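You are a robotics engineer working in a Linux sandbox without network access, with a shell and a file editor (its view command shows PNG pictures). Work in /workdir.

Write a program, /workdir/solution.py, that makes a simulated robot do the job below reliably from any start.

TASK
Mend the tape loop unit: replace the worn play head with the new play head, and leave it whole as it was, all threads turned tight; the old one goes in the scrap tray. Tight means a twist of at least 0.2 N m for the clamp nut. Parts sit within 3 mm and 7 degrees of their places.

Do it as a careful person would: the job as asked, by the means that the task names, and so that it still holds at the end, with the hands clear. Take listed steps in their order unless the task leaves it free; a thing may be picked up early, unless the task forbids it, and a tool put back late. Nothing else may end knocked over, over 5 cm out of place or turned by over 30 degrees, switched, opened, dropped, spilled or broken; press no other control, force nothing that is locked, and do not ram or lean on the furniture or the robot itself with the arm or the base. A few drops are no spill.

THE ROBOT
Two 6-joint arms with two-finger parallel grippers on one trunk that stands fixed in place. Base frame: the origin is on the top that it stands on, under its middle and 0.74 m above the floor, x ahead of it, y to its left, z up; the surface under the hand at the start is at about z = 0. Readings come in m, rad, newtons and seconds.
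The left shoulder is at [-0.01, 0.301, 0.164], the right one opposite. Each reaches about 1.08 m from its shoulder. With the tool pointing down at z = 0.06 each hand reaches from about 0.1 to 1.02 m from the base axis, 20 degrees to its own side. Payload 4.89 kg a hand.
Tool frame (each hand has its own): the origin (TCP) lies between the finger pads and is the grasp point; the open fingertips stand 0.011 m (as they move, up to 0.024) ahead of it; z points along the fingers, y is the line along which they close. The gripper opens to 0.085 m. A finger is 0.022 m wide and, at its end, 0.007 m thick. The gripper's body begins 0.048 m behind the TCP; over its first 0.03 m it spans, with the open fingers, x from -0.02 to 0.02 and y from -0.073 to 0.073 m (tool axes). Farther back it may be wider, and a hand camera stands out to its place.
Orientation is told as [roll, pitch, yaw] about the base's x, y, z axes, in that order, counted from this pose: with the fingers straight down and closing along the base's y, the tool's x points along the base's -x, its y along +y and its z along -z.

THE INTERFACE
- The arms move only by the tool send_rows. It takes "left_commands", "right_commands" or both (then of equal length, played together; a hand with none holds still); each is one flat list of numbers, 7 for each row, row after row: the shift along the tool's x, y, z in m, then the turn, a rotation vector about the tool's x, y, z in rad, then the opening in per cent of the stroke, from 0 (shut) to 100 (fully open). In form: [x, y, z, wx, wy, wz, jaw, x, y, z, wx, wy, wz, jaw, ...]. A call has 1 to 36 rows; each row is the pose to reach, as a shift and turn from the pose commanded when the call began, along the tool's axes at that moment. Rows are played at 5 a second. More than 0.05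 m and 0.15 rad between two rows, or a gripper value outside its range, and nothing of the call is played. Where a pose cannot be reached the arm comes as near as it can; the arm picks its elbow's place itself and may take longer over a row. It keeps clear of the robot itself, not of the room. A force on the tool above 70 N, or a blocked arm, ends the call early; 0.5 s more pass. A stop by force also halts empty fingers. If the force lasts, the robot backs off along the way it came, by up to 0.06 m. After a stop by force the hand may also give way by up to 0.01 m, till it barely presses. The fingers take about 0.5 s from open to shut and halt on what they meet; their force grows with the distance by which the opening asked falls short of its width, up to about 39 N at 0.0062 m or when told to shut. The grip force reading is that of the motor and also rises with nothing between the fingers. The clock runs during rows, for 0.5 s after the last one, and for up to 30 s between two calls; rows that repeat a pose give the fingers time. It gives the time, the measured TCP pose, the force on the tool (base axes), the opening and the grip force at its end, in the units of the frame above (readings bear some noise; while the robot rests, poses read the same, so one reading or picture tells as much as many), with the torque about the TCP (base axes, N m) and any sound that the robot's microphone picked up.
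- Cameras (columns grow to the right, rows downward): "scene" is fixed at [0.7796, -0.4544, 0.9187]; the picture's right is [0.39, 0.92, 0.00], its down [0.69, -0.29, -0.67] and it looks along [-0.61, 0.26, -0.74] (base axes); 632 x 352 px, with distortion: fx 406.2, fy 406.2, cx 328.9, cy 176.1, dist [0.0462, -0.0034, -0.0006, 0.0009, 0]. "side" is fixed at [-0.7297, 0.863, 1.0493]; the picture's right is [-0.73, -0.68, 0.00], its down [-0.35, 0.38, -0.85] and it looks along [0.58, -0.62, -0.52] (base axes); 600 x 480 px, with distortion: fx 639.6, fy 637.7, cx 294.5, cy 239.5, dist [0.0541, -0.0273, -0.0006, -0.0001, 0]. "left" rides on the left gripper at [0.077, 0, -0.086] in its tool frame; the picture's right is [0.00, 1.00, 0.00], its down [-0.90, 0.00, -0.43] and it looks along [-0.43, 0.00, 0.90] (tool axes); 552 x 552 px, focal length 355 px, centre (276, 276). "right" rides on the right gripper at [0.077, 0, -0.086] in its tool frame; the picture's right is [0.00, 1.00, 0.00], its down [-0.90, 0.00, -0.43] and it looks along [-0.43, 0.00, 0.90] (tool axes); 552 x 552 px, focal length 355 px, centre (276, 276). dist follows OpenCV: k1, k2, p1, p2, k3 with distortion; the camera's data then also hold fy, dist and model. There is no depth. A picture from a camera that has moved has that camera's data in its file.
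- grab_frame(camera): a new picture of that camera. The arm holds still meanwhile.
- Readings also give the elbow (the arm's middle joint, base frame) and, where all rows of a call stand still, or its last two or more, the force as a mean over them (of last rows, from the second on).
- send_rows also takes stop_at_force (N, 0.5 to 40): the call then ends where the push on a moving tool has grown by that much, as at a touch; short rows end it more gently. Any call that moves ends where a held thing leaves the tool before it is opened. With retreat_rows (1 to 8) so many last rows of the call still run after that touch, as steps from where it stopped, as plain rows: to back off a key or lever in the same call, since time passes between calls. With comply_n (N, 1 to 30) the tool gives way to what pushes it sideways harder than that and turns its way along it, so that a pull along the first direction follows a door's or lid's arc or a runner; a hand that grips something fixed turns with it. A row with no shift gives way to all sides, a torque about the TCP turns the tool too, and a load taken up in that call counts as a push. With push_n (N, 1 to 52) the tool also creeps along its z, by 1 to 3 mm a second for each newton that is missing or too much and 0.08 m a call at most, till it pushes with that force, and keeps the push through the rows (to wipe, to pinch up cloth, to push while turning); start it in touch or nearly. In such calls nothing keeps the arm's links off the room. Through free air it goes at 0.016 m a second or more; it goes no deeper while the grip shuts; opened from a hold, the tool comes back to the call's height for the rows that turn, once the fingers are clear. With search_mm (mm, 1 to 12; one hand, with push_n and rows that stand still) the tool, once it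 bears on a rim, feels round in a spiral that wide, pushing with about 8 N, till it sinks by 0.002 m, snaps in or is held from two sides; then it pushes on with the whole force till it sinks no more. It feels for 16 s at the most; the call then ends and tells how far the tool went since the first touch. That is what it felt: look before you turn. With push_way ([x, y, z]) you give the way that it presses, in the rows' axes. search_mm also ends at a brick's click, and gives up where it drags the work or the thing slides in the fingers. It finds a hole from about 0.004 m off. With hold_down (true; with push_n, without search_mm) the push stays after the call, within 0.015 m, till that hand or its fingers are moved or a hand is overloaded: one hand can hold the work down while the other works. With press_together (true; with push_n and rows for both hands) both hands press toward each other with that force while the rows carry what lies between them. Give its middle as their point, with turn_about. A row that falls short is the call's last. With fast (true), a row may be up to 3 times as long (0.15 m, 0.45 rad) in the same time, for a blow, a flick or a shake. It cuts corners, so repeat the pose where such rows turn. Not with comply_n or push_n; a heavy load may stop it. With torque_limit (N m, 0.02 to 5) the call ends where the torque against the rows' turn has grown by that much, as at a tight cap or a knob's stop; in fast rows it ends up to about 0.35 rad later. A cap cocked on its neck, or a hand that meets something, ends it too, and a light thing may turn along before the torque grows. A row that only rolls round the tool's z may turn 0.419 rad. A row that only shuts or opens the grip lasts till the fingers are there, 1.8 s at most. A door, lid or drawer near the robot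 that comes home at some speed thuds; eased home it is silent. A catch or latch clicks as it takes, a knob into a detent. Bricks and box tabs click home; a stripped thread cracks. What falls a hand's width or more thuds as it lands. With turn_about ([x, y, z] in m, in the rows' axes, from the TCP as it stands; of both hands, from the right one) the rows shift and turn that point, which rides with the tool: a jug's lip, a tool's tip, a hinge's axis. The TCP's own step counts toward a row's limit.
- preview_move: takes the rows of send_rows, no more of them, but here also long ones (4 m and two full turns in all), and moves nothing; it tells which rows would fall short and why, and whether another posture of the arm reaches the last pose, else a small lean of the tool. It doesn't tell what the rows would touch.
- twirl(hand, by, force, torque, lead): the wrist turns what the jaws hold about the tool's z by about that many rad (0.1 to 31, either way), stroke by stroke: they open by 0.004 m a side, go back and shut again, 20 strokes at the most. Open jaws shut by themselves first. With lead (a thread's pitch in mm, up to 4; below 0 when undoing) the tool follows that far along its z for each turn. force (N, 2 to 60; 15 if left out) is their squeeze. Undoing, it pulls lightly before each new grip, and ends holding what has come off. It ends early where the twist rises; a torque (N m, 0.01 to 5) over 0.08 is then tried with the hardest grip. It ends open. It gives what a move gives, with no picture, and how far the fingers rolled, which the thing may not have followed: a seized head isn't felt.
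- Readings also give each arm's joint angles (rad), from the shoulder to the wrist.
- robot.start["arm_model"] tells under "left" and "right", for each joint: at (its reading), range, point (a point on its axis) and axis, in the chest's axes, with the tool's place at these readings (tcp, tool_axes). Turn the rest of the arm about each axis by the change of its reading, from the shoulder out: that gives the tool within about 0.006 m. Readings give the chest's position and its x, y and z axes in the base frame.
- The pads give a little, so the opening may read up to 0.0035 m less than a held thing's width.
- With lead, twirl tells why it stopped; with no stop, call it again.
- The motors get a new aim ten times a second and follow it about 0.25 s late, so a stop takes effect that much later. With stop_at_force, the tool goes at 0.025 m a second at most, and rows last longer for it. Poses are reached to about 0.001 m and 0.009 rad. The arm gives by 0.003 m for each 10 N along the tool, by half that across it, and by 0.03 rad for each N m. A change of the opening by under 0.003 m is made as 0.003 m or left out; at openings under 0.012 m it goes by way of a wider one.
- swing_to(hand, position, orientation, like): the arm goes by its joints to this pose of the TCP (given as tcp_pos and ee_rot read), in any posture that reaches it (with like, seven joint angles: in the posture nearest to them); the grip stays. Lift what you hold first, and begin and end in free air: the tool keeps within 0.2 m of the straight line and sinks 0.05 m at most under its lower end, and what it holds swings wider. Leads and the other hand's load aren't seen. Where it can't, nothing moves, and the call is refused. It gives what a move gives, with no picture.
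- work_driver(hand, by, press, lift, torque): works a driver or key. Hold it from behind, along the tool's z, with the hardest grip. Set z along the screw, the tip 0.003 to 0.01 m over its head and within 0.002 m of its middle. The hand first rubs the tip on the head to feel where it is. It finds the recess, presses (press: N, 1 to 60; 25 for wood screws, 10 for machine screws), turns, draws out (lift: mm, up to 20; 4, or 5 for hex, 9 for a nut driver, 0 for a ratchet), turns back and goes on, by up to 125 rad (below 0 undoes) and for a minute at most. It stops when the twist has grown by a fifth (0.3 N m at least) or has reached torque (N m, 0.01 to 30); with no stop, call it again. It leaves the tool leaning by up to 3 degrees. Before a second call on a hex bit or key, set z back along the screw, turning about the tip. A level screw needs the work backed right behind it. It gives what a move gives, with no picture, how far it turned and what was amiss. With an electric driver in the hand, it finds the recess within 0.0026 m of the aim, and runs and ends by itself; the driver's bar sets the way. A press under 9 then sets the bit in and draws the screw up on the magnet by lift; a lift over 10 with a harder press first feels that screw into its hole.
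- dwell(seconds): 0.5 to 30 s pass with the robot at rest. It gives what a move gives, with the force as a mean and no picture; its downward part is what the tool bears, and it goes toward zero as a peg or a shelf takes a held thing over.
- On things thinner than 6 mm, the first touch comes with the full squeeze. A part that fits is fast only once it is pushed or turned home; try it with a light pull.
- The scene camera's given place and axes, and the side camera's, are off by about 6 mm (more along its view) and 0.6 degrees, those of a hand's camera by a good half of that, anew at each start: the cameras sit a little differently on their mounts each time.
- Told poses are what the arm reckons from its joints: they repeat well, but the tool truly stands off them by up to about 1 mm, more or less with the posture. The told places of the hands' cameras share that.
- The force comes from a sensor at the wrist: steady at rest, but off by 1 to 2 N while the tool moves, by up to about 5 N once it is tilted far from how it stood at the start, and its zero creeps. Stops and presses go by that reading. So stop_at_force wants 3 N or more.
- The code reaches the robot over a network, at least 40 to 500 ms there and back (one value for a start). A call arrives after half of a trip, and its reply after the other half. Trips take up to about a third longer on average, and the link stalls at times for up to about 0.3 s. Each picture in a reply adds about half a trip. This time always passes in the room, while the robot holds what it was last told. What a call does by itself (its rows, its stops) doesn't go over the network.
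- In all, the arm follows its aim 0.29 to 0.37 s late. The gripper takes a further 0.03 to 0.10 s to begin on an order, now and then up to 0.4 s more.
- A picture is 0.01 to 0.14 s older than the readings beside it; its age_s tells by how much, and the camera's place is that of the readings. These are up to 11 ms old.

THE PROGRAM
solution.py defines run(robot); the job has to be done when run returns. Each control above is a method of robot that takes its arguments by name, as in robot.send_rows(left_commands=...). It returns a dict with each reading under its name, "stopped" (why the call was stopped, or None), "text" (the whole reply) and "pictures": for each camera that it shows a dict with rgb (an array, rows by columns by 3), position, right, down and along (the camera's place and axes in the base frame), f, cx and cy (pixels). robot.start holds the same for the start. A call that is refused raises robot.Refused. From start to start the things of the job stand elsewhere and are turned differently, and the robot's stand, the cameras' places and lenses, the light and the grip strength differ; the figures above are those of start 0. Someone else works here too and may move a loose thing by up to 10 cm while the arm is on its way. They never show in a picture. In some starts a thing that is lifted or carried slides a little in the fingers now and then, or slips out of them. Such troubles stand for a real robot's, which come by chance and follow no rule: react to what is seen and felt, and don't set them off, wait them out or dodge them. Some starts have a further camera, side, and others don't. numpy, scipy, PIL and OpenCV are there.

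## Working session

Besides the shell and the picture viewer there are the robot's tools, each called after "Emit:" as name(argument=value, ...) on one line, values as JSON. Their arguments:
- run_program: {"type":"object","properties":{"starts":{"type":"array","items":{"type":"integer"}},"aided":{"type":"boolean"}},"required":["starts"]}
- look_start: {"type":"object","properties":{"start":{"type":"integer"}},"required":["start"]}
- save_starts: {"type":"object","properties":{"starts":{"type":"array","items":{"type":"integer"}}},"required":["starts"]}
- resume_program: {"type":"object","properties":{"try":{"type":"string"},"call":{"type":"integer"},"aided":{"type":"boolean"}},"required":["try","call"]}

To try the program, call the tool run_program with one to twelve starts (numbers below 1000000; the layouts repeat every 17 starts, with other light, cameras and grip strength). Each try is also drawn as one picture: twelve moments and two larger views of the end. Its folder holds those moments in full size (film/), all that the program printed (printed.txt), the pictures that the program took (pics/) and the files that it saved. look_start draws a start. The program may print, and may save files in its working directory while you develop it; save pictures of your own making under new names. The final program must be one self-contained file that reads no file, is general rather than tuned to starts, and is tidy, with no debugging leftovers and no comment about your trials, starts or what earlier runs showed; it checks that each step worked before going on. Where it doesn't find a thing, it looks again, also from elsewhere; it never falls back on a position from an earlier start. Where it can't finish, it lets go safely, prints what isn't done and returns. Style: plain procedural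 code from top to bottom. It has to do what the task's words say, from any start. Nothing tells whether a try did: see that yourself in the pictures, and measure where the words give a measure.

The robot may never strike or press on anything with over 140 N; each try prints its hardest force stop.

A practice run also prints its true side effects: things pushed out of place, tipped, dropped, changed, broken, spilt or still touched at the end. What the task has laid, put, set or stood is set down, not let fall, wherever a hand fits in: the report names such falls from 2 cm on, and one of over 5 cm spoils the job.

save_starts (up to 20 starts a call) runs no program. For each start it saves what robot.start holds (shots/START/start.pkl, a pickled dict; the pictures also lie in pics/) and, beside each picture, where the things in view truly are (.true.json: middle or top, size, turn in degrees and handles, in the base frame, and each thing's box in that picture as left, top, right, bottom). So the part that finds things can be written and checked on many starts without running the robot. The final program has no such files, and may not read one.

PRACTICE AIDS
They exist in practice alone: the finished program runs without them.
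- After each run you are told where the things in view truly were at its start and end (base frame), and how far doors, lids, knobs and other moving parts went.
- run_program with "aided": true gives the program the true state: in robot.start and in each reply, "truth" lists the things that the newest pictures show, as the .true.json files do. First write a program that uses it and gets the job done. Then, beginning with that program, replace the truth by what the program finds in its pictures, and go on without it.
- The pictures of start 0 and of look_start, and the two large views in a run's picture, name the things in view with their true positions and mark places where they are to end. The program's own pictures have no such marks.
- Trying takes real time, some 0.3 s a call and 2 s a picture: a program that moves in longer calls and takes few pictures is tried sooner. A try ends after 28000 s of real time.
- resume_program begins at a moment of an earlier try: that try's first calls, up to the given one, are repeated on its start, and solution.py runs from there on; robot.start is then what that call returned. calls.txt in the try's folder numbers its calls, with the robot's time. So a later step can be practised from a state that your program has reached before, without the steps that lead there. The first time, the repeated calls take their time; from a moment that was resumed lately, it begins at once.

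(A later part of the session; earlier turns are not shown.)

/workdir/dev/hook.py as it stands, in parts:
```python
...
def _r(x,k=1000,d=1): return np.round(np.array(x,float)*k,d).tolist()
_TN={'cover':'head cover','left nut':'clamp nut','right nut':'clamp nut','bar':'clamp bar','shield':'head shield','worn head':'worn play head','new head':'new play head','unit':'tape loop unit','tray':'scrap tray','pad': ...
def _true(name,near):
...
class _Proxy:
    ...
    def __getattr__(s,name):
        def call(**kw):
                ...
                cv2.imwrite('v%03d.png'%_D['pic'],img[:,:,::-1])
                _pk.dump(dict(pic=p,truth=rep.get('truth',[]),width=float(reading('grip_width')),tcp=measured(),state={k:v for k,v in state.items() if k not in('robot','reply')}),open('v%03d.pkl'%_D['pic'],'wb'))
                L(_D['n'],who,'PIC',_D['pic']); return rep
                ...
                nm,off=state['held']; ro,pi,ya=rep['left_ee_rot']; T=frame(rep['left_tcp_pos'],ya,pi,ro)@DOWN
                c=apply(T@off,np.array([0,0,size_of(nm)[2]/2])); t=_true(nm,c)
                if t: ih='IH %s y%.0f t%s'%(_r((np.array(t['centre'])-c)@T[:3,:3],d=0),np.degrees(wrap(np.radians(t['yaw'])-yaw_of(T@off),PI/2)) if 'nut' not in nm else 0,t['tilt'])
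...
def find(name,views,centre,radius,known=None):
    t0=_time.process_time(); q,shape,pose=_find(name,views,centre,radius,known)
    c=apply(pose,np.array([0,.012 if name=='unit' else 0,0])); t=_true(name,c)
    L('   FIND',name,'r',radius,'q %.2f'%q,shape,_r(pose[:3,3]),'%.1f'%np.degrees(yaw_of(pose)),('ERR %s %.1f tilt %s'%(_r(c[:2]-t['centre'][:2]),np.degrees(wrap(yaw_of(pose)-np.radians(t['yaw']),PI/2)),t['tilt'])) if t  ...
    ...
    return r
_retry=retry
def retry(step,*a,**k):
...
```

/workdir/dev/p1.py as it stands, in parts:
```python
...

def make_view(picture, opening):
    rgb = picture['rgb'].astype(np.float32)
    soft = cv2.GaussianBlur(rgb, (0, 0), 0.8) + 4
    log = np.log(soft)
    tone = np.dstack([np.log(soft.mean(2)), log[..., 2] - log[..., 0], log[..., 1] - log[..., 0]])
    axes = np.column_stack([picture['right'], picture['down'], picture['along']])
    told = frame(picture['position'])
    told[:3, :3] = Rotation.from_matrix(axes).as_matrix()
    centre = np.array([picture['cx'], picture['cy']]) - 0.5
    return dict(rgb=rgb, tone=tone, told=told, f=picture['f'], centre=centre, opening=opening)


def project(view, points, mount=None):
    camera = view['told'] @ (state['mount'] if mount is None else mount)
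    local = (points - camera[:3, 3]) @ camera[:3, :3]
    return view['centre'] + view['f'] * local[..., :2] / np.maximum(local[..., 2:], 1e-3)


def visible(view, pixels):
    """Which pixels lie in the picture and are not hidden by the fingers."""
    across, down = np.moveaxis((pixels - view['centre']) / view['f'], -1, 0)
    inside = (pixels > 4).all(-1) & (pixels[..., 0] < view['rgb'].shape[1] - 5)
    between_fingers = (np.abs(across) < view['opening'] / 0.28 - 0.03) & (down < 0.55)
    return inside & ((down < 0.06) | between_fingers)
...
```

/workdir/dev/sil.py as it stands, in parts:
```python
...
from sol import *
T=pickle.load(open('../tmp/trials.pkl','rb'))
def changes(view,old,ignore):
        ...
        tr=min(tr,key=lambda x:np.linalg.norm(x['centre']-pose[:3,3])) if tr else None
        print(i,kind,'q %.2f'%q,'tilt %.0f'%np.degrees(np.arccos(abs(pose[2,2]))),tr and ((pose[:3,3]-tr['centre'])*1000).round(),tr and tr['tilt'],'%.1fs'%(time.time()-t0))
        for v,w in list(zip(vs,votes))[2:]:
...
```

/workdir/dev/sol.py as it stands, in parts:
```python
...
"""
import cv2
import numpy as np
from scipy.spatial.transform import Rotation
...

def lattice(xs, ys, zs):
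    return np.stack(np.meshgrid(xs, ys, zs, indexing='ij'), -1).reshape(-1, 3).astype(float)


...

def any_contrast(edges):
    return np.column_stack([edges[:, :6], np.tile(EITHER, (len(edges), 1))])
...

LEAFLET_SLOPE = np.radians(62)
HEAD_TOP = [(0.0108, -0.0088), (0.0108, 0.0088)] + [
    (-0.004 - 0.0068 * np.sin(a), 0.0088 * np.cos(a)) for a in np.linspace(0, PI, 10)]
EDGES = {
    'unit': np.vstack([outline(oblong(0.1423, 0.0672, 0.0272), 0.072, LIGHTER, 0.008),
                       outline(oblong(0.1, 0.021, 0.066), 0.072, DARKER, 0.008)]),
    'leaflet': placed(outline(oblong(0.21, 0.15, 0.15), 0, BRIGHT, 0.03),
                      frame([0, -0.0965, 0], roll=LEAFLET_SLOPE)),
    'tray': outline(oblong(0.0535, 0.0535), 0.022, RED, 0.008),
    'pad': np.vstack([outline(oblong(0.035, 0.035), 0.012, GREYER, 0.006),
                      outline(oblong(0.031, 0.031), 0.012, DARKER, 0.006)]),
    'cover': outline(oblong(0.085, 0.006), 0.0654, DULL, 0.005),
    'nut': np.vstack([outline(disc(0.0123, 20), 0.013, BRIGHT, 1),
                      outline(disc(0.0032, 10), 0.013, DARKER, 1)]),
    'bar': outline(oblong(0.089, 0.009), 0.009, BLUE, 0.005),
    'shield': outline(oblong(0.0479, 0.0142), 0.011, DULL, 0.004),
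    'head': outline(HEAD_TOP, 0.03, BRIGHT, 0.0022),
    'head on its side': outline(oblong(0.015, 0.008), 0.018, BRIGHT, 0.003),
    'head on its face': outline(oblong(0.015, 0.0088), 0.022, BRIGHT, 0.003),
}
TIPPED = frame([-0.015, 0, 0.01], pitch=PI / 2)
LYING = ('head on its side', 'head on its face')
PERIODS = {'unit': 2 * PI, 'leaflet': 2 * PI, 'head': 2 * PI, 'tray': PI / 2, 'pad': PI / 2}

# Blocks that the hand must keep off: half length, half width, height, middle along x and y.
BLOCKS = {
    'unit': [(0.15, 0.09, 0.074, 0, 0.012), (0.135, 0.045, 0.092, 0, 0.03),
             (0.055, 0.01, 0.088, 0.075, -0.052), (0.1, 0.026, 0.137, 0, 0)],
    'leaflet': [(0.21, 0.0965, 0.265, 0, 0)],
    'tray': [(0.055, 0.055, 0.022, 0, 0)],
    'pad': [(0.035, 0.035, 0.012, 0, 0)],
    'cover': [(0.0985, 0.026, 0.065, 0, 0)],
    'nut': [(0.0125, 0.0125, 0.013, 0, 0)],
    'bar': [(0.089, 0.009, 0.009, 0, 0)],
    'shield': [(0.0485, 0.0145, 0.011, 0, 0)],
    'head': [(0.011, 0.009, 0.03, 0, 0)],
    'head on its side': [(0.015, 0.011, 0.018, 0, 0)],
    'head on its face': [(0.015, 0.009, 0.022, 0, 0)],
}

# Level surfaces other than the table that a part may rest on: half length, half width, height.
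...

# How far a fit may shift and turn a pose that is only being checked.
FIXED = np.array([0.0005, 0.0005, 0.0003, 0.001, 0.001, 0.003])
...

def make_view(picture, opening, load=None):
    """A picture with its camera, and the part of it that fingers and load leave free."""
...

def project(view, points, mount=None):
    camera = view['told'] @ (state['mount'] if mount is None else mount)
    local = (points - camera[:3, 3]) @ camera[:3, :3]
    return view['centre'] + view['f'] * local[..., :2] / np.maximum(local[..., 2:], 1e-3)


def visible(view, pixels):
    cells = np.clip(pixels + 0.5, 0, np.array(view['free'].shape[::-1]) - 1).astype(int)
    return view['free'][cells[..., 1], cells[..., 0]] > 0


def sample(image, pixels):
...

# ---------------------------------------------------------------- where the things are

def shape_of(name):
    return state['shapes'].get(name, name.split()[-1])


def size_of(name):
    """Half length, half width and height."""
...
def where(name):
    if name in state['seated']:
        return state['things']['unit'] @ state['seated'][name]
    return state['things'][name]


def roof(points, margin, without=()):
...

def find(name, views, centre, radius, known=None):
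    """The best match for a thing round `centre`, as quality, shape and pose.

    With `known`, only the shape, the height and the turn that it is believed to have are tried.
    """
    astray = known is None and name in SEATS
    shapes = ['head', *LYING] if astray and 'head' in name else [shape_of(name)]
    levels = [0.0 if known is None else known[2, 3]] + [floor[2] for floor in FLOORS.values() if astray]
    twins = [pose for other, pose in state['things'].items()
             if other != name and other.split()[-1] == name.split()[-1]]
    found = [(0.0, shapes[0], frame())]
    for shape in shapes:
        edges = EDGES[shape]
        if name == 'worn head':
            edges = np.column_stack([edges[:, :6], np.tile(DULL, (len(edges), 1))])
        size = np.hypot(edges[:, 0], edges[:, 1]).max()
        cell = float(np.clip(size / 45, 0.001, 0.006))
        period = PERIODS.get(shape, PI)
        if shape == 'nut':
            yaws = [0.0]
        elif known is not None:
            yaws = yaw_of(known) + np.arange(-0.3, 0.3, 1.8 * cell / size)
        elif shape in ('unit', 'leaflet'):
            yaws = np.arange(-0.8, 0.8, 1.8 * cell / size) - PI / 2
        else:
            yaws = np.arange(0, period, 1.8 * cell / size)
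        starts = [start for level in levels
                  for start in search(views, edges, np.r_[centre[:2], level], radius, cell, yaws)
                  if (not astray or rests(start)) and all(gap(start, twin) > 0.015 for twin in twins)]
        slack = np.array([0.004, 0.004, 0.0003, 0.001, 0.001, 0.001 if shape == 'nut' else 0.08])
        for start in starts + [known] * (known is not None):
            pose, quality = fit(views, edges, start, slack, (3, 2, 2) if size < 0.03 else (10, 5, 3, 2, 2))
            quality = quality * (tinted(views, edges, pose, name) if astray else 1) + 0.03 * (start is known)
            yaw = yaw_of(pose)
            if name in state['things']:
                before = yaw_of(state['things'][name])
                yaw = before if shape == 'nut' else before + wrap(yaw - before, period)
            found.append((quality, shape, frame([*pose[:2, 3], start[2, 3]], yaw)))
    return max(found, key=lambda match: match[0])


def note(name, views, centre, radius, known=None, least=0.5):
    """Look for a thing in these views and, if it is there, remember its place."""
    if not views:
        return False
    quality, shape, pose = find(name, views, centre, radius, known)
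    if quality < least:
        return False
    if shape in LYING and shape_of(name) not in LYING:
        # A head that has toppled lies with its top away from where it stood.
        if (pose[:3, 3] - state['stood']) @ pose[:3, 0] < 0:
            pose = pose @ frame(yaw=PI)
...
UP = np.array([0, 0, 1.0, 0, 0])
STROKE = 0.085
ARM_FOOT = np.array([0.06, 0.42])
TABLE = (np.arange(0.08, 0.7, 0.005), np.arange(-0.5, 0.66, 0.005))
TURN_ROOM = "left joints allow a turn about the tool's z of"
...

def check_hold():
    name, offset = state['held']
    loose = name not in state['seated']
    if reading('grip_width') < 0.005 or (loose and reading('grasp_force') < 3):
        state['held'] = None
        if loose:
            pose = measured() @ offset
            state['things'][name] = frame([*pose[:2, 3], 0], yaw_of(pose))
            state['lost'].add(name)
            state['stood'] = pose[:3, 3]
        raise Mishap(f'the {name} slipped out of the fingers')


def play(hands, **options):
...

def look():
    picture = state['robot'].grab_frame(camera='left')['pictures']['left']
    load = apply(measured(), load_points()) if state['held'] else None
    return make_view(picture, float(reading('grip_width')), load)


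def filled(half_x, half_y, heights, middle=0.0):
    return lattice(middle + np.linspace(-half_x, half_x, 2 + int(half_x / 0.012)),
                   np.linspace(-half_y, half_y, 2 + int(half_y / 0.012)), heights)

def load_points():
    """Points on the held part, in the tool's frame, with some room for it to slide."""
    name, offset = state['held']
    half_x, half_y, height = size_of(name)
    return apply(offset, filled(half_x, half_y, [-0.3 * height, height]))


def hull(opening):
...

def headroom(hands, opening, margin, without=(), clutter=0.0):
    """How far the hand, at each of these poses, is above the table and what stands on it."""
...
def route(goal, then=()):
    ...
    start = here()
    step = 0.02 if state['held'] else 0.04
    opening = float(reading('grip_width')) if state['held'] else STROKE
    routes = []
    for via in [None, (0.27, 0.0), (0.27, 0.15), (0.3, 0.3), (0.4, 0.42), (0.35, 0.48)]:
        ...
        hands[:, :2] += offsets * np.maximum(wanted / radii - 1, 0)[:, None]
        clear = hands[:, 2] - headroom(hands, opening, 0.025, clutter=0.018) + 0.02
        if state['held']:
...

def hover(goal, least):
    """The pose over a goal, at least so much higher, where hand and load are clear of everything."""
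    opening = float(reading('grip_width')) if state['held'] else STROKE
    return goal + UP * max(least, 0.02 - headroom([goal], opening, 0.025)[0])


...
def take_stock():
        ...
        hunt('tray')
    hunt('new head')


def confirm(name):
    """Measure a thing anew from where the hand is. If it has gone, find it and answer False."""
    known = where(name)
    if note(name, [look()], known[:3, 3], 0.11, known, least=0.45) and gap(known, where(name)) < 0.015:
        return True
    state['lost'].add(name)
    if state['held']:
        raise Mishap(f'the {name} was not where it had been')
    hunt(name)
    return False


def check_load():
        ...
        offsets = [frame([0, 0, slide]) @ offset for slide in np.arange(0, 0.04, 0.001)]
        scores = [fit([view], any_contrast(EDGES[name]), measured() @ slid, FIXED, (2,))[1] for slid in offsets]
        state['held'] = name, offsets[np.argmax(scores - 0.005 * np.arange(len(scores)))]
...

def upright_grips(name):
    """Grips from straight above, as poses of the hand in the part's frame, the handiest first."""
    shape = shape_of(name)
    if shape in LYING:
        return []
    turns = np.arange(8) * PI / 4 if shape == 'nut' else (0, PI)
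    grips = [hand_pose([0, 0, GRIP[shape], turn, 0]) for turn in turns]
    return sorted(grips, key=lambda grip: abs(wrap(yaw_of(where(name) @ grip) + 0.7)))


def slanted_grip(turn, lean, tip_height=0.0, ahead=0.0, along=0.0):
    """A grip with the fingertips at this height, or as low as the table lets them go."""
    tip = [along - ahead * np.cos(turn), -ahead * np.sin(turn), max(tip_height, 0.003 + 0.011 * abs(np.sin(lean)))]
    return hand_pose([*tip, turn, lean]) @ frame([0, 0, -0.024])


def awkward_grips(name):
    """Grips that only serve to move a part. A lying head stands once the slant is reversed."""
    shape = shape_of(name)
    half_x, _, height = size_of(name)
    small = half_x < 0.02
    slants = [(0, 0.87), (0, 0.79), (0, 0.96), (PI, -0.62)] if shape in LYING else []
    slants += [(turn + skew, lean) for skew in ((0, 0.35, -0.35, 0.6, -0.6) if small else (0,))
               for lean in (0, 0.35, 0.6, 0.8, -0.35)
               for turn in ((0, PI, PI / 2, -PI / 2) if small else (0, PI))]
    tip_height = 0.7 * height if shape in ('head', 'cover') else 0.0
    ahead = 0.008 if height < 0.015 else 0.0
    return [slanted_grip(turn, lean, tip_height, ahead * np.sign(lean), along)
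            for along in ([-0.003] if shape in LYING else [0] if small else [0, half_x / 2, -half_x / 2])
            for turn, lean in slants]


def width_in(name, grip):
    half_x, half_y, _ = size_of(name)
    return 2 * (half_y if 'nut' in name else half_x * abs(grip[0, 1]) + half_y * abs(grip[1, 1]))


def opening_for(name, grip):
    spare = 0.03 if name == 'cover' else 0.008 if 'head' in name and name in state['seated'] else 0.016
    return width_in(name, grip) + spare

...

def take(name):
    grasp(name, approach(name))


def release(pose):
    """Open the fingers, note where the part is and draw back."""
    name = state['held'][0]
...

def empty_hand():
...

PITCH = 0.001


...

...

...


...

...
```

View /workdir/tmp/m.png

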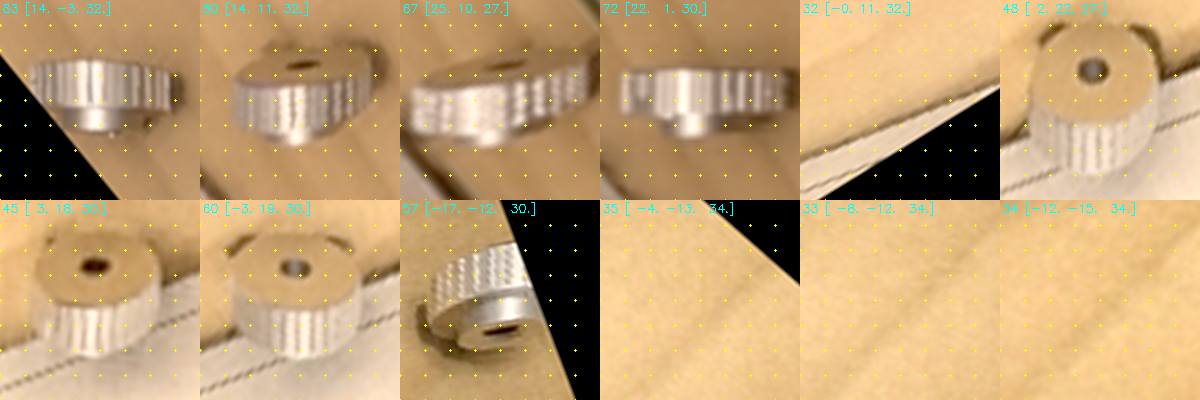

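```bash
cd /workdir/dev; cp sol.py sol_021.py; cat > e13.py <<'E'
from ed import S
s=S()
s.rep('''def lattice(xs, ys, zs):
    return np.stack(np.meshgrid(xs, ys, zs, indexing='ij'), -1).reshape(-1, 3).astype(float)
''','''def heading(yaw):
    return np.array([np.cos(yaw), np.sin(yaw), 0])


def lattice(xs, ys, zs):
    return np.stack(np.meshgrid(xs, ys, zs, indexing='ij'), -1).reshape(-1, 3).astype(float)


def filled(half_x, half_y, heights, middle=0.0):
    return lattice(middle + np.linspace(-half_x, half_x, 2 + int(half_x / 0.007)),
                   np.linspace(-half_y, half_y, 2 + int(half_y / 0.007)), heights)


# ---------------------------------------------------------------- the sizes of the things

# Half length, half width and half height of the parts.
HALVES = {'cover': (0.0985, 0.026, 0.0325), 'nut': (0.0125, 0.0125, 0.0065), 'bar': (0.089, 0.009, 0.0045),
          'shield': (0.0485, 0.0145, 0.0055), 'head': (0.011, 0.009, 0.015)}

# Blocks that the hand must keep off: half length, half width, height, middle along x and y.
BLOCKS = {
    'unit': [(0.15, 0.09, 0.072, 0, 0.012), (0.095, 0.022, 0.076, 0, 0), (0.1, 0.023, 0.0815, 0, 0.066),
             (0.048, 0.008, 0.082, 0.07, -0.054), (0.049, 0.015, 0.085, 0, 0), (0.027, 0.011, 0.106, -0.018, 0),
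             (0.007, 0.007, 0.132, -0.078, 0), (0.007, 0.007, 0.132, 0.078, 0),
             (0.007, 0.007, 0.098, -0.124, -0.003), (0.011, 0.011, 0.098, 0.124, -0.003),
             (0.007, 0.007, 0.098, -0.124, 0.063), (0.007, 0.007, 0.098, 0.124, 0.063)],
    'leaflet': [(0.22, 0.1, 0.275, 0, 0)],
    'tray': [(0.055, 0.055, 0.004, 0, 0), (0.055, 0.002, 0.022, 0, -0.053), (0.055, 0.002, 0.022, 0, 0.053),
             (0.002, 0.055, 0.022, -0.053, 0), (0.002, 0.055, 0.022, 0.053, 0)],
    'pad': [(0.035, 0.035, 0.012, 0, 0)],
    **{kind: [(x, y, 2 * z, 0, 0)] for kind, (x, y, z) in HALVES.items()},
}
LEAFLET_SLOPE = np.radians(62)

# The heights of the table, the tray's floor, the pad, the unit's deck and the window in the deck.
TRAY_FLOOR, WINDOW = 0.004, 0.0815
LEVELS = (0.0, TRAY_FLOOR, 0.012, 0.072, WINDOW)

SEATS = {
    'cover': frame([0, 0, 0.072]),
    'left nut': frame([-0.078, 0, 0.117]),
    'right nut': frame([0.078, 0, 0.117]),
    'bar': frame([0, 0, 0.108]),
    'shield': frame([0, 0, 0.097]),
    'worn head': frame([0.036, 0, 0.076], PI / 2),
    'new head': frame([0.036, 0, 0.076], PI / 2),
}
PITCH, THREAD = 0.001, 0.006

# The small parts wait on the window, right behind their seats.
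PARKING = {'left nut': frame([-0.078, 0.066, WINDOW]), 'right nut': frame([0.078, 0.066, WINDOW]),
           'shield': frame([0, 0.066, WINDOW])}

# The height of the grasp point over a part's foot.
GRIP = {'cover': 0.045, 'nut': 0.026, 'bar': 0.0255, 'shield': 0.0255, 'head': 0.041}


def kind_of(name):
    return name.split()[-1]


def half_of(name):
    return np.array(HALVES[kind_of(name)])


def middle_of(name, pose):
    return pose[:3, 3] + pose[:3, 2] * half_of(name)[2]


def body_of(name, spare=0.0):
    """Points on a part's top and bottom, in its frame."""
    x, y, z = half_of(name)
    return filled(x + spare, y + spare, [-spare, 2 * z + spare])


def tipped(name, roll=0.0, pitch=0.0, yaw=0.0):
    """The pose of a part that is turned like this and rests on the origin."""
    pose = frame(yaw=yaw, pitch=pitch, roll=roll)
    pose[:3, 3] = [0, 0, np.abs(pose[2, :3]) @ half_of(name)] - middle_of(name, pose)
    return pose
''')
a=s.s.index("LEAFLET_SLOPE = np.radians(62)\nHEAD_TOP"); b=s.s.index("# How far a fit may shift")
s.s=s.s[:a]+'''HEAD_TOP = [(0.0108, -0.0088), (0.0108, 0.0088)] + [
    (-0.004 - 0.0068 * np.sin(a), 0.0088 * np.cos(a)) for a in np.linspace(0, PI, 10)]
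EDGES = {
    'unit': np.vstack([outline(oblong(0.1423, 0.0672, 0.0272), 0.072, LIGHTER, 0.008),
                       outline(oblong(0.1, 0.021, 0.066), 0.072, DARKER, 0.008)]),
    'leaflet': placed(outline(oblong(0.21, 0.15, 0.15), 0, BRIGHT, 0.03),
                      frame([0, -0.0965, 0], roll=LEAFLET_SLOPE)),
    'tray': outline(oblong(0.0535, 0.0535), 0.022, RED, 0.008),
    'pad': np.vstack([outline(oblong(0.035, 0.035), 0.012, GREYER, 0.006),
                      outline(oblong(0.031, 0.031), 0.012, DARKER, 0.006)]),
    'cover': outline(oblong(0.085, 0.006), 0.0654, DULL, 0.005),
    'cover on its side': np.vstack([outline(oblong(0.0985, 0.0325), 0.052, BRIGHT, 0.012),
                                    outline(oblong(0.075, 0.0008, -0.0085), 0.052, DARKER, 0.02),
                                    outline(oblong(0.075, 0.0008, -0.0205), 0.052, DARKER, 0.02)]),
    'cover upside down': np.vstack([outline(oblong(0.0985, 0.026), 0.065, BRIGHT, 0.012),
                                    outline(oblong(0.096, 0.0235), 0.065, DARKER, 0.012)]),
    'nut': np.vstack([outline(disc(0.0123, 20), 0.013, BRIGHT, 1),
                      outline(disc(0.0032, 10), 0.013, DARKER, 1)]),
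    'nut upside down': np.vstack([outline(disc(0.0123, 16), 0.0085, BRIGHT, 1),
                                  outline(disc(0.008, 12), 0.013, EITHER, 1),
                                  outline(disc(0.0032, 8), 0.013, DARKER, 1)]),
    'bar': outline(oblong(0.089, 0.009), 0.009, BLUE, 0.005),
    'bar on its edge': outline(oblong(0.089, 0.0045), 0.018, EITHER, 0.005),
    'shield': outline(oblong(0.0479, 0.0142), 0.011, DULL, 0.004),
    'shield on its edge': outline(oblong(0.0479, 0.0055), 0.029, EITHER, 0.004),
    'head': outline(HEAD_TOP, 0.03, BRIGHT, 0.0022),
    'head on its side': outline(oblong(0.015, 0.008), 0.018, BRIGHT, 0.003),
    'head on its back': outline(oblong(0.015, 0.0088), 0.022, BRIGHT, 0.003),
}

# How a part lies in the level frame of these edges, if not upright, and after what turn they look the same.
LIES = {'cover on its side': tipped('cover', PI / 2), 'cover upside down': tipped('cover', PI),
        'nut upside down': tipped('nut', PI), 'bar on its edge': tipped('bar', PI / 2),
        'shield on its edge': tipped('shield', PI / 2),
        'head on its side': tipped('head', PI / 2, yaw=PI / 2), 'head on its back': tipped('head', pitch=PI / 2)}
PERIODS = {'unit': 2 * PI, 'leaflet': 2 * PI, 'head': 2 * PI, 'cover on its side': 2 * PI,
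           'tray': PI / 2, 'pad': PI / 2}

'''+s.s[b:]
# ---- views
s.func('make_view','''
def make_view(picture, opening):
    """A picture with its camera, and the part of it that the fingers leave free."""
    rgb = picture['rgb'].astype(np.float32)
    soft = cv2.GaussianBlur(rgb, (0, 0), 0.8) + 4
    log = np.log(soft)
    tone = np.dstack([np.log(soft.mean(2)), log[..., 2] - log[..., 0], log[..., 1] - log[..., 0]])
    axes = np.column_stack([picture['right'], picture['down'], picture['along']])
    told = frame(picture['position'])
    told[:3, :3] = Rotation.from_matrix(axes).as_matrix()
    centre = np.array([picture['cx'], picture['cy']]) - 0.5
    down, across = (np.indices(rgb.shape[:2]) - centre[::-1, None, None]) / picture['f']
    free = (down < 0.06) | ((np.abs(across) < opening / 0.28 - 0.03) & (down < 0.55))
    free = np.pad(free[5:-5, 5:-5], 5).astype(np.uint8)
    return dict(rgb=rgb, tone=tone, told=told, f=picture['f'], centre=centre, free=free)


def hide(view, points, rim):
    """Disregard the part of a picture that these points span."""
    corners = cv2.convexHull(project(view, points).clip(-5000, 5000).astype(np.int32))
    cv2.fillConvexPoly(view['free'], corners, 0)
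    cv2.polylines(view['free'], [corners], True, 0, rim)
''')
s.func('project','''
def project(view, points, mount=None):
    camera = view['told'] @ (state['mount'] if mount is None else mount)
    local = (points - camera[:3, 3]) @ camera[:3, :3]
    return view['centre'] + view['f'] * local[..., :2] / np.maximum(local[..., 2:], 1e-3)


def pick(image, pixels):
    cells = np.clip(pixels + 0.5, 0, np.array(image.shape[::-1]) - 1).astype(int)
    return image[cells[..., 1], cells[..., 0]]
''')
s.func('visible','''
def visible(view, pixels):
    return pick(view['free'], pixels) > 0
''')
s.rep('''# ---------------------------------------------------------------- where the things are
''','''def changes(view, old):
    """A vote for each pixel: 1 where it differs from an older picture from the same place, -0.4 where not."""
    anchors = lattice([-0.1, 0.1], [-0.1, 0.1], [0.06]) + apply(view['told'], np.array([0, 0, 0.3])) * [1, 1, 0]
    warp = cv2.getPerspectiveTransform(*[project(each, anchors).astype(np.float32) for each in (old, view)])
    aligned = cv2.warpPerspective(old['rgb'], warp, view['free'].shape[::-1], borderMode=cv2.BORDER_REPLICATE)
    before, now = [np.log(cv2.GaussianBlur(rgb, (0, 0), 1.0) + 20) for rgb in (aligned, view['rgb'])]
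    now -= np.median((now - before)[view['free'] > 0], axis=0)
    step = now - np.clip(now, cv2.erode(before, np.ones((3, 3))), cv2.dilate(before, np.ones((3, 3))))
    # Darkening counts least, as it may be a shadow.
    amount = np.max([np.ptp(step, axis=2) / 0.1, step.mean(2) / 0.2, step.mean(2) / -0.45], axis=0)
    return np.clip(1.8 * amount - 0.8, -0.4, 1) * view['free']


def fit_outline(name, views, votes, centre, radius):
    """The pose, turned any way, in which a part covers the most votes, and in how many pictures it does."""
    half, random = half_of(name), np.random.default_rng(len(state['dropped']))
    spacing = np.sqrt(half @ np.roll(half, 1)) / 5
    marks = [(np.arange(count) * 2 + 1) / count - 1 for count in np.maximum(2, np.round(2 * half / spacing))]
    faces = [lattice(*marks[:axis], [1], *marks[axis + 1:]) for axis in range(3)]
    points = np.vstack(faces) * half
    areas = np.vstack([np.tile(np.eye(3)[axis] / half[axis] / len(face), (len(face), 1))
                       for axis, face in enumerate(faces)]) / np.linalg.norm(1 / half)
    corners = lattice(*[[-0.8, 0.8]] * 3) * half
    distances = [np.linalg.norm(view['told'][:3, 3] - [*centre[:2], 0.06]) for view in views]

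    def blurred(size):
        return [cv2.GaussianBlur(image, (0, 0), size * view['f'] / distance)
                for view, image, distance in zip(views, votes, distances)]

    def score(images, places, turns):
        axes, total = turns.inv().as_matrix(), 0
        for view, image, distance in zip(views, images, distances):
            toward = turns.inv().apply(view['told'][:3, 3] - places)
            shown = pick(image, project(view, places[:, None] + (points * np.sign(toward)[:, None]) @ axes))
            total += np.sum(shown * (np.abs(toward) @ areas.T), 1) * distance ** 2 / np.sum(toward ** 2, 1) ** 1.5
        lows = places[:, None] + corners @ axes
        return total - 60 * np.maximum(0, np.minimum(roof(lows, -0.003, SEATS), WINDOW) - lows[..., 2]).max(1)

    places = random.uniform([-radius, -radius, 0], [radius, radius, 0.18], (300000, 3)) + centre * [1, 1, 0]
    places = places[places[:, 2] > np.minimum(roof(places, 0, SEATS), WINDOW) + 0.7 * half.min()]
    tally = sum(pick(image, project(view, places)) for view, image in zip(views, blurred(half.min() / 2)))
    places = places[np.argsort(-tally)[:2000]]
    turns = Rotation.from_quat(random.normal(size=(len(places), 4)))
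    for keep, size in ((400, 1.5), (150, 1.0), (60, 0.5), (30, 0.3), (30, 0.15)):
        images = blurred(spacing * max(size, 0.45))
        best = score(images, places, turns)
        order = np.argsort(-best)[:keep]
        places, turns, best = places[order], turns[order], best[order]
        for _ in range(30):
            jolts = random.normal(size=(2, keep, 3)) * random.uniform(0, 1.5 * size * spacing, (keep, 1))
            shifted = places + turns.apply(0.6 * jolts[0] * np.sqrt(half / np.median(half)))
            turned = turns * Rotation.from_rotvec(jolts[1] / np.hypot(np.roll(half, 1), np.roll(half, 2)))
            tried = score(images, shifted, turned)
            better = (tried > best)[:, None]
            places, best = np.where(better, shifted, places), np.maximum(best, tried)
            turns = Rotation.from_quat(np.where(better, turned.as_quat(), turns.as_quat()))
    winner = np.argmax(best)
    return to_pose(np.r_[places[winner], turns[winner].as_rotvec()]) @ frame(half * [0, 0, -1]), best[winner]


# ---------------------------------------------------------------- where the things are
''')
s.func('shape_of','''
def shape_of(name):
    """Which edges a thing shows: None if it stands on end, 'tilted' if its pose is only roughly known."""
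    return state['shapes'].get(name, kind_of(name))
''')
s.func('size_of','')
s.func('roof','''
def places():
    return {name: where(name) for name in [*state['things'], *state['seated']]}


def top_of(name, points, margin):
    """The height of a thing, widened by a margin, at these points; 0 beside it."""
    pose, blocks = where(name), np.array(BLOCKS[kind_of(name)])
    offsets = points * [1, 1, 0] - pose[:3, 3]
    near = np.hypot(offsets[..., 0], offsets[..., 1]) < np.linalg.norm(blocks[0, :3]) + 2 * abs(margin) + 0.02
    local, up = offsets[near] @ pose[:3, :3], pose[2, :3] + 1e-9
    tops, top = np.zeros(near.shape), np.zeros(len(local))
    for half_x, half_y, height, x, y in blocks:
        spread = ([half_x, half_y, height / 2] + margin * np.sqrt(np.abs(1 - up ** 2))) / np.abs(up)
        level = ([x, y, height / 2] - local) / up
        enter, leave = (level - spread).max(1), (level + spread).min(1)
        top = np.maximum(top, leave * (leave > enter))
    if name == 'leaflet':
        top = np.minimum(top, (local[:, 1] + 0.105 + margin) * np.tan(LEAFLET_SLOPE))
    tops[near] = top
    return tops


def roof(points, margin, without=()):
    """The height of what is known to stand at these points, widened by a margin."""
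    tops = [top_of(name, points, margin) for name in places() if name not in without]
    return np.max([np.zeros(points.shape[:-1]), *tops], axis=0)
''')
s.func('rests','')
s.func('find','''
def find(name, views, centre, radius, known=None):
    """The best level match for a thing round `centre`, as quality, shape and pose.

    With `known`, only the shape, the height and the turn that it is believed to have are tried.
    """
    astray = known is None and name in SEATS
    shapes, levels = [shape_of(name)], [0.0]
    if astray:
        shapes = [shape for shape in EDGES if shape.startswith(kind_of(name))]
        span = np.arange(-radius, radius, 0.005)
        floors = roof(centre + lattice(span, span, [0]), 0, SEATS)
        levels = [level for level in LEVELS if np.any(np.abs(floors - level) < 0.001)]
    elif known is not None:
        known = known @ np.linalg.inv(LIES.get(shapes[0], frame()))
        levels = [known[2, 3]]
    twins = [pose for other, pose in state['things'].items() if other != name and kind_of(other) == kind_of(name)]
    found = [(0.0, shapes[0], frame())]
    for shape in shapes:
        edges = with_kind(EDGES[shape], DULL) if name == 'worn head' else EDGES[shape]
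        size = np.hypot(edges[:, 0], edges[:, 1]).max()
        cell = float(np.clip(size / 45, 0.001, 0.006))
        period = PERIODS.get(shape, PI)
        if 'nut' in name:
            yaws = [0.0]
        elif known is not None:
            yaws = yaw_of(known) + np.arange(-0.3, 0.3, 1.8 * cell / size)
        elif name in ('unit', 'leaflet'):
            yaws = np.arange(-0.8, 0.8, 1.8 * cell / size) - PI / 2
        else:
            yaws = np.arange(0, period, 1.8 * cell / size)
        starts = [start for level in levels
                  for start in search(views, edges, np.r_[centre[:2], level], radius, cell, yaws)
                  if all(gap(start, twin) > 0.015 for twin in twins)]
        slack = np.array([0.004, 0.004, 0.0003, 0.001, 0.001, 0.001 if 'nut' in name else 0.08])
        for start in starts + [known] * (known is not None):
            if astray and abs(roof(apply(start, 0.6 * edges[:, :3]), 0, SEATS).max() - start[2, 3]) > 0.002:
                continue
            pose, quality = fit(views, edges, start, slack, (3, 2, 2) if size < 0.03 else (10, 5, 3, 2, 2))
            quality = quality * (tinted(views, edges, pose, name) if astray else 1) + 0.03 * (start is known)
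            yaw = yaw_of(pose)
            if 'head on' in shape:
                # A head that has toppled lies with its top away from where it stood.
                yaw += PI * ((pose[:3, 3] - state['stood']) @ pose[:3, 0] < 0) * astray
            elif name in state['things']:
                before = yaw_of(state['things'][name])
                yaw = before if 'nut' in name else before + wrap(yaw - before, period)
            found.append((quality, shape, frame([*pose[:2, 3], start[2, 3]], yaw) @ LIES.get(shape, frame())))
    return max(found, key=lambda match: match[0])
''')
s.func('note','''
def note(name, views, centre, radius, known=None, least=0.5):
    """Look for a thing in these views and, if it is there, remember its place."""
    if not views:
        return False
    quality, shape, pose = find(name, views, centre, radius, known)
    if quality > least:
        state['things'][name], state['shapes'][name] = pose, shape
    return quality > least
''')
s.func('any_contrast','''
def with_kind(edges, kind):
    return np.column_stack([edges[:, :6], np.tile(kind, (len(edges), 1))])
''')
s.rep("any_contrast(EDGES[name])","with_kind(EDGES[name], EITHER)")
# ---- motion
s.func('check_hold','''
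def check_hold():
    name, offset = state['held']
    loose = name not in state['seated']
    if reading('grip_width') < 0.005 or (loose and reading('grasp_force') < 3):
        state['held'] = None
        if loose:
            state['things'][name] = measured() @ offset
            state['stood'] = where(name)[:3, 3]
            state['lost'].add(name)
            state['dropped'].append(name)
        raise Mishap(f'the {name} slipped out of the fingers')
''')
s.func('look','''
def look():
    picture = state['robot'].grab_frame(camera='left')['pictures']['left']
    view = dict(make_view(picture, float(reading('grip_width'))), hand=here())
    if state['held']:
        hide(view, apply(measured(), load_points()), 16)
    return view
''')
i=s.s.rindex('def filled('); j=s.s.index('def load_points'); s.s=s.s[:i]+s.s[j:]
s.func('load_points','''
def load_points():
    """Points on the held part, in the tool's frame, with some room for it to slide."""
    name, offset = state['held']
    points = apply(offset, body_of(name, 0.012 if shape_of(name) == 'tilted' else 0.0))
    return np.vstack([points, points + [0, 0, 0.4 * half_of(name)[2]]])
''')
s.func('headroom','''
def headroom(hands, opening, margin, part=None, clutter=0.0):
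    """How far the hand, at each of these poses, is above the table and what stands on it.

    The fingers may reach round `part`. Where the table isn't bare, it counts as `clutter` high.
    """
    local = np.vstack([hull(opening), load_points()]) if state['held'] else hull(opening)
    points = np.array([apply(hand_pose(hand), local) for hand in hands])
    tops = np.maximum(roof(points, margin, [part]), clutter * ~on_wood(points))
    if part:
        tops = np.maximum(tops, top_of(part, points, 0) * (local[:, 2] < -0.04))
    return (points[..., 2] - tops).min(1)


def clear_heights(hands, clutter=0.0):
    """The least heights at which the hand may travel. A load is carried low, and so more slowly."""
    opening, margin = (float(reading('grip_width')), 0.011) if state['held'] else (STROKE, 0.022)
    return np.array(hands)[:, 2] - headroom(hands, opening, margin, clutter=clutter) + margin
''')
s.rep('''    step = 0.02 if state['held'] else 0.04
    opening = float(reading('grip_width')) if state['held'] else STROKE
''','''    step = 0.012 if state['held'] else 0.04
''')
s.rep("clear = hands[:, 2] - headroom(hands, opening, 0.025, clutter=0.018) + 0.02","clear = clear_heights(hands, 0.018)")
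s.func('hover','''
def hover(goal, least):
    """The pose over a goal, at least so much higher, where hand and load are clear of everything."""
    return goal + UP * max(least, clear_heights([goal])[0] - goal[2])
''')
# ---- looking
s.func('hunt','''
def keep_for_comparing(views):
    return [dict(view, places=places()) for view in views]


def record_unit():
    state['near pictures'] = keep_for_comparing(look_round_unit())


def compare(name, last):
    """Find a part by what has changed since the pictures that were kept; tell whether that worked."""
    views, votes, now = [], [], places()
    for old in state['near pictures'] + state['far pictures']:
        if travel(old['hand']):
            view = look()
            for other in SEATS:
                poses = [known[other] for known in (old['places'], now)[:1 + (other != name)] if other in known]
                if len(poses) == 1 or (poses and np.abs(poses[0] - poses[1]).max() > 0.003):
                    for pose in poses:
                        hide(view, apply(pose, body_of(other)), 5)
            views.append(view)
            votes.append(changes(view, old))
    if not views:
        return False
    pose, quality = fit_outline(name, views, votes, last, 0.15)
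    if quality < 0.8:
        pose, quality = fit_outline(name, views, votes, last, 0.45)
    if quality < 0.8:
        # If nothing has changed, it has fallen back to where it was.
        pose = state['near pictures'][0]['places'].get(name, frame())
        if gap(pose, frame(last)) > 0.06:
            return False
    middle, seat = middle_of(name, pose), where('unit') @ SEATS[name]
    if np.linalg.norm((middle - middle_of(name, seat)) * [1, 1, 0.5]) < 0.006:
        state['seated'][name] = SEATS[name] @ frame([0, 0, THREAD * ('nut' in name)])
        state['shapes'][name] = kind_of(name)
        del state['things'][name]
    else:
        state['things'][name], state['shapes'][name] = pose, 'tilted' if quality > 0.8 else kind_of(name)
        note(name, look_at(middle, 0.22, (0, 0.9, -0.9)), middle, 0.02, least=0.6)
    return True


def hunt(name):
    """Find a thing that isn't where it was thought to be: near by first, then everywhere."""
    last = state['things'].get(name, frame(WORKPLACE))[:3, 3] * [1, 1, 0]
    last[2] = min(roof(last[None], 0, SEATS)[0], WINDOW)
    if name == 'unit':
        found = note(name, look_round_unit(), last, 0.13)
    elif name in state['things']:
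        views = look_at(last, 0.25, (0, 0.7))
        found = (note(name, views, last, 0.13, least=0.75) or (name in SEATS and compare(name, last))
                 or note(name, views, last, 0.13) or note(name, look_at(last, 0.36, (-0.6, 0.3)), last, 0.22))
    else:
        found = False
    if not (found or any(note(name, survey(stations), WORKPLACE, 0.5) for stations in (SURVEY, SECOND_SURVEY))):
        raise Trouble(f'the {name} is nowhere to be seen')
    state['lost'].discard(name)
    if name == 'unit' and np.linalg.norm(where(name)[:2, 3] - last[:2]) > 0.03:
        hunt(name)
''')
s.rep('''    hunt('new head')
''','''    hunt('new head')
    state['near pictures'], state['far pictures'] = keep_for_comparing(close), keep_for_comparing(views)
''')
s.func('confirm','''
def confirm(name):
    """Measure a thing anew from where the hand is; tell whether it is still in its place."""
    known = where(name)
    if shape_of(name) not in EDGES:
        return True
    if note(name, [look()], known[:3, 3], 0.11, known, least=0.45) and gap(known, where(name)) < 0.015:
        return True
    state['lost'].add(name)
    return False
''')
# ---- taking
a=s.s.index('def upright_grips'); b=s.s.index('def empty_hand')
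s.s=s.s[:a]+'''def upright_grips(name):
    """Grips from straight above, as poses of the hand in the part's frame, the handiest first."""
    if shape_of(name) != kind_of(name):
        return []
    turns = np.arange(8) * PI / 4 if 'nut' in name else (0, PI)
    grips = [hand_pose([0, 0, GRIP[kind_of(name)], turn, 0]) for turn in turns]
    return sorted(grips, key=lambda grip: abs(wrap(yaw_of(where(name) @ grip) + 0.7)))


def hand_with_tips_at(place, yaw, lean):
    return np.r_[place + 0.024 * (np.sin(lean) * heading(yaw) + [0, 0, np.cos(lean)]), yaw, lean]


def ways_to_rest(name, grip):
    """How a part in this grip can be set down, as cost and pose, the best first.

    Taken at a slant and set down at the opposite slant, a part makes a quarter turn; the cost is
    the count of those that it would still need. A part whose pose is vague had best lie flat.
    """
    half, ways = half_of(name), []
    for roll, pitch in ((0, 0), (PI / 2, 0), (-PI / 2, 0), (0, PI / 2), (0, -PI / 2), (PI, 0)):
        pose = tipped(name, roll, pitch)
        lean = hand_of(pose @ grip)[4]
        if abs((pose @ grip)[2, 1]) < 0.75 and -0.85 < lean < 1.0:
            turns = 0 if roll == pitch == 0 else 2 if roll == PI or (roll and half[0] > 0.036) else 1
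            cost = 100 * middle_of(name, pose)[2] if shape_of(name) == 'tilted' else turns
            ways.append((cost + 0.01 * abs(lean), pose))
    return sorted(ways, key=lambda way: way[0])


def awkward_grips(name):
    """Grips that only serve to move a part or turn it over, the most useful first."""
    pose, half = where(name), half_of(name)
    tall, grips = np.abs(pose[2, :3]) @ half, []
    for axis in np.flatnonzero((half < 0.036) & (np.abs(pose[2, :3]) < 0.75)):
        across = np.arctan2(-pose[0, axis], pose[1, axis])
        long = np.abs(heading(across) @ pose[:3, :3]) @ half
        # Slanted fingertips must overlap the part, and clear the table after its quarter turn too.
        inset = max(-0.007 if tall < 0.0075 else -0.003, 0.005 - long, (long - 0.02) * (long < 0.04))
        shifts = (0, long / 2, -long / 2) if long > 0.04 else (0,)
        skews = (0, 0.35, -0.35, 0.6, -0.6) if half.max() < 0.02 else (0,)
        for shift, skew, lean, turn in product(shifts, skews, LEANS, (0, PI)):
            yaw = across + turn + skew
            tips = middle_of(name, pose) + shift * heading(across) + 1.3 * inset * np.sin(lean) * heading(yaw)
            top = top_of(name, tips[None], 0.003)[0]
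            tips[2] = top - (tall if tall > 0.04 and abs(lean) > 0.6 else 0.02)
            hand = hand_with_tips_at(tips, yaw, lean)
            opening = opening_for(name, between(pose, hand_pose(hand)))
            lift = max(0.0, 0.003 - headroom([hand], opening, 0.004, name)[0])
            overlap = top - tips[2] - lift + 0.011 * abs(np.sin(lean))
            grip = between(pose, hand_pose(hand + lift * UP))
            ways = ways_to_rest(name, grip)
            if ways and overlap > (0.005 if tall < 0.02 else 0.015):
                cost = round(ways[0][0]) + 0.3 * (abs(skew) + abs(pose[2, axis])) + 2 * abs(shift)
                grips.append((cost + 0.01 * LEANS.index(lean) + 0.3 * max(0.0, 1 - overlap / 0.008), grip))
    return [grip for _, grip in sorted(grips, key=lambda entry: entry[0])]


def opening_for(name, grip):
    width = 0.025 if 'nut' in name else 2 * np.abs(grip[:3, 1]) @ half_of(name)
    spare = 0.03 if name == 'cover' else 0.008 if 'head' in name and name in state['seated'] else 0.016
    return min(width + spare, STROKE)


def go_over(name, grips):
    """Bring the open hand over the first of these grips that has room and is in reach."""
    for grip in grips:
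        goal = hand_of(where(name) @ grip)
        if name in state['seated'] or headroom([goal], opening_for(name, grip), 0.004, name)[0] > -0.001:
            over = hover(goal, 0.05)
            if travel(over, [goal - over]):
                return grip
    return None


def drag_clear(name):
    """Press the shut fingers on a part that has no room for a grip, and drag it into the open."""
    pose = where(name)
    body, tips = apply(pose, body_of(name)), middle_of(name, pose)
    foot, tips[2] = max(0.0, body[:, 2].min()), top_of(name, tips[None], 0.003)[0]

    def crowding(shift):
        swept = body + np.linspace(0.15, 1, 8)[:, None, None] * shift[:3]
        near = [roof(swept[-1], margin, [name]).max() > foot + 0.005 for margin in (0.015, 0.03, 0.06)]
        floor = on_wood(swept[-1]) if foot < 0.008 else roof(swept[-1], 0, [name]) > foot - 0.012
        inward = max(0.0, 0.3 - np.linalg.norm(tips[:2] + shift[:2] - ARM_FOOT))
        return 20 * np.mean(roof(swept, 0, [name]) > foot + 0.005) + sum(near) - 4 * floor.mean() + 30 * inward

    shifts = [np.r_[way, 0, 0, 0] for distance in (0.04, 0.09) for way in disc(distance, 16)]
    for shift, lean, turn in product(sorted(shifts, key=crowding)[:4], (0, 0.35, 0.6), np.arange(12) * PI / 6):
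        goal = hand_with_tips_at(tips + [0, 0, 0.011 * np.sin(lean)], yaw_of(pose) + turn, lean)
        if headroom(line([goal + shift], 0.01, start=goal - shift / 9), 0, 0.004, name).min() < 0:
            continue
        over = hover(goal, 0.04)
        sink = goal - over - 0.012 * UP
        if travel(over, [sink, sink + shift]):
            set_opening(0.0)
            if move(here() + sink, step=0.003, stop_at_force=4):
                move(here() + shift, step=0.005, push_n=5, push_way=(-measured()[2, :3]).tolist())
            rise()
            state['things'][name] = frame(shift[:3]) @ pose
            state['lost'].add(name)
            return
    raise Trouble(f'the hand cannot get at the {name}')


def approach(name):
    """Bring the hand over an upright grip on a part; if there is none, move or turn the part first."""
    unseen = frame([9, 9, 0])
    for _ in range(14):
        for missing in ('unit', 'tray', name):
            if missing in state['lost']:
                hunt(missing)
        landmark = 'unit' if name in state['seated'] else name
        grip = go_over(name, upright_grips(name))
        upright = grip is not None
        if not upright and landmark == name:
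            grip = go_over(name, awkward_grips(name))
        known = where(landmark)
        if grip is None and landmark == name:
            drag_clear(name)
        elif grip is None:
            break
        elif gap(known, unseen) > 0.004 and not confirm(landmark):
            unseen = known
        elif upright or name == 'worn head':
            return grip
        else:
            take(name, grip)
            lay_down()
    raise Trouble(f'the {name} cannot be brought to hand')


def grasp(name, grip):
    """From over a part, come down and shut the fingers on it."""
    pose, half, opening = where(name), half_of(name), opening_for(name, grip)
    goal, vague = hand_of(pose @ grip, here()[3]), shape_of(name) == 'tilted'
    doubtful = 'unit' if name in state['seated'] else name
    state['opening'] = opening
    line_up(goal)
    if move(goal, step=0.005, stop_at_force=6) and measured()[2, 3] > goal[2] + (0.012 if vague else 0.003):
        state['lost'].add(doubtful)
        raise Mishap(f'the fingers met something on their way to the {name}')
    set_opening(0.0)
    axis, width = np.argmax(np.abs(grip[:3, 1])), reading('grip_width')
    leeway = 0.003 if shape_of(name) == kind_of(name) else 0.006
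    if width < 0.005 or (not vague and abs(width - 2 * half[axis]) > leeway):
        set_opening(opening)
        state['lost'].add(doubtful)
        raise Mishap(f'the fingers did not close on the {name}')
    # The fingers square the part to themselves and centre it between them.
    squared = grip[:3, :3].T * np.equal.outer(np.arange(3) == 1, np.arange(3) == axis)
    left, _, right = np.linalg.svd(squared)
    offset = frame(apply(np.linalg.inv(measured()), middle_of(name, pose)) * [1, 0, 1])
    offset[:3, :3] = left @ right
    state['held'] = name, offset @ frame(half * [0, 0, -1])
    state['things'].pop(name, None)


def release(pose):
    """Open the fingers, note where the part is and draw back."""
    name = state['held'][0]
    state['held'] = None
    spare = 0.03 if name == 'cover' else 0.008 if pose is None else 0.014
    set_opening(min(STROKE, float(reading('grip_width')) + spare))
    if pose is not None:
        state['things'][name] = pose
    rise(0.015)


def take(name, grip):
    """From over a part, grasp it, free it and lift it clear."""
    pose = where(name)
    grasp(name, grip)
    if name in state['seated']:
        if 'nut' in name:
            unscrew((state['seated'][name][2, 3] - SEATS[name][2, 3]) / PITCH)
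            state['held'] = name, between(measured(), frame(measured()[:3, 3] - [0, 0, GRIP['nut']]))
        move(here() + 0.012 * UP, step=0.002)
        del state['seated'][name]
    elif shape_of(name) == 'tilted' and move(here() + 0.025 * UP, step=0.003, stop_at_force=12):
        release(pose)
        state['lost'].add(name)
        raise Mishap(f'the {name} was caught on something')
    ease_grip()
    rise(0.006)


def free_spots(poses, grips):
    """Where the held part may be laid on bare wood, turned like one of these poses, with room for these grips."""
    name = state['held'][0]
    spots = lattice(TABLE[0][::3], TABLE[1][::3], [0])[state['bare'][::3, ::3].ravel()]
    spots = spots[np.linalg.norm(spots[:, :2] - ARM_FOOT, axis=1) > 0.26]
    others = [other for other in places() if other not in ('new head', 'tray')]
    start = apply(where('unit'), np.array([-0.2, 0.1, 0]))
    choices = []
    for rank, pose in enumerate(poses):
        foot = spots[:, None] + apply(pose, body_of(name))
        tall = min(foot[0, :, 2].max(), 0.065)
        good = (on_wood(foot) & (roof(foot, 0.022) == 0) & (roof(foot, 0.03 + tall, others) == 0)).all(1)
        if 'head' in name or pose[2, 2] < 0.9:
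            good &= (roof(foot, 0.09) < 0.04).all(1)
        hand = np.vstack([apply(pose @ grip, hull(opening_for(name, grip))) for grip in grips])
        hand = spots[good][:, None] + hand
        tops = roof(hand, 0.012)
        clear = ((tops == 0) | (hand[..., 2] > tops + 0.012)).all(1)
        for spot in spots[good][clear]:
            distance = np.linalg.norm(spot - start)
            cost = abs(distance - 0.2) if name == 'cover' else distance
            cost += 2 * max(0.0, 0.32 - np.linalg.norm(spot[:2] - ARM_FOOT))
            choices.append((cost + 0.005 * rank, rank, spot))
    picked = []
    for _, rank, spot in sorted(choices, key=lambda choice: choice[0]):
        if len(picked) < 25 and all(rank != other or np.linalg.norm(spot - taken) > 0.06 for other, taken in picked):
            picked.append((rank, spot))
    return [frame(spot) @ poses[rank] for rank, spot in picked]


def held_grip():
    return np.linalg.inv(state['held'][1])


def bring_over(pose, least):
    goal = hand_of(pose @ held_grip())
    over = hover(goal, least)
    return travel(over, [goal - over])


def lower_onto(pose):
    """From over its place, lower the held part till it touches; tell whether it stands there."""
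    name = state['held'][0]
    goal = hand_of(pose @ held_grip(), here()[3])
    line_up(goal)
    touched = move(goal - 0.025 * UP, step=0.003, stop_at_force=4)
    leeway = 0.04 if name == 'cover' or shape_of(name) == 'tilted' else 0.014
    return touched and measured()[2, 3] < goal[2] + leeway


def round_nut(name, pose):
    """A place on the unit, with a nut turned so that the wrist is at ease."""
    return where('unit') @ pose @ frame(yaw=(PI / 2 - yaw_of(held_grip())) * ('nut' in name))


def lay_down():
    """Set the held part on a free place, as near upright as the grip allows, where it can be taken up again."""
    name, grip = state['held'][0], held_grip()
    rest = ways_to_rest(name, grip)[0][1]
    upright, sure = rest[2, 2] > 0.9, shape_of(name) != 'tilted'
    yaws = np.array([0, -1, 1, -2, 2, 4, -3, 3]) * PI / 4 - yaw_of(rest @ grip)
    next_grip = hand_of(rest @ grip) * [0, 0, 0, 1, 0] + GRIP[kind_of(name)] * UP
    if not upright:
        next_grip = hand_with_tips_at(middle_of(name, rest), next_grip[3], 0.87)
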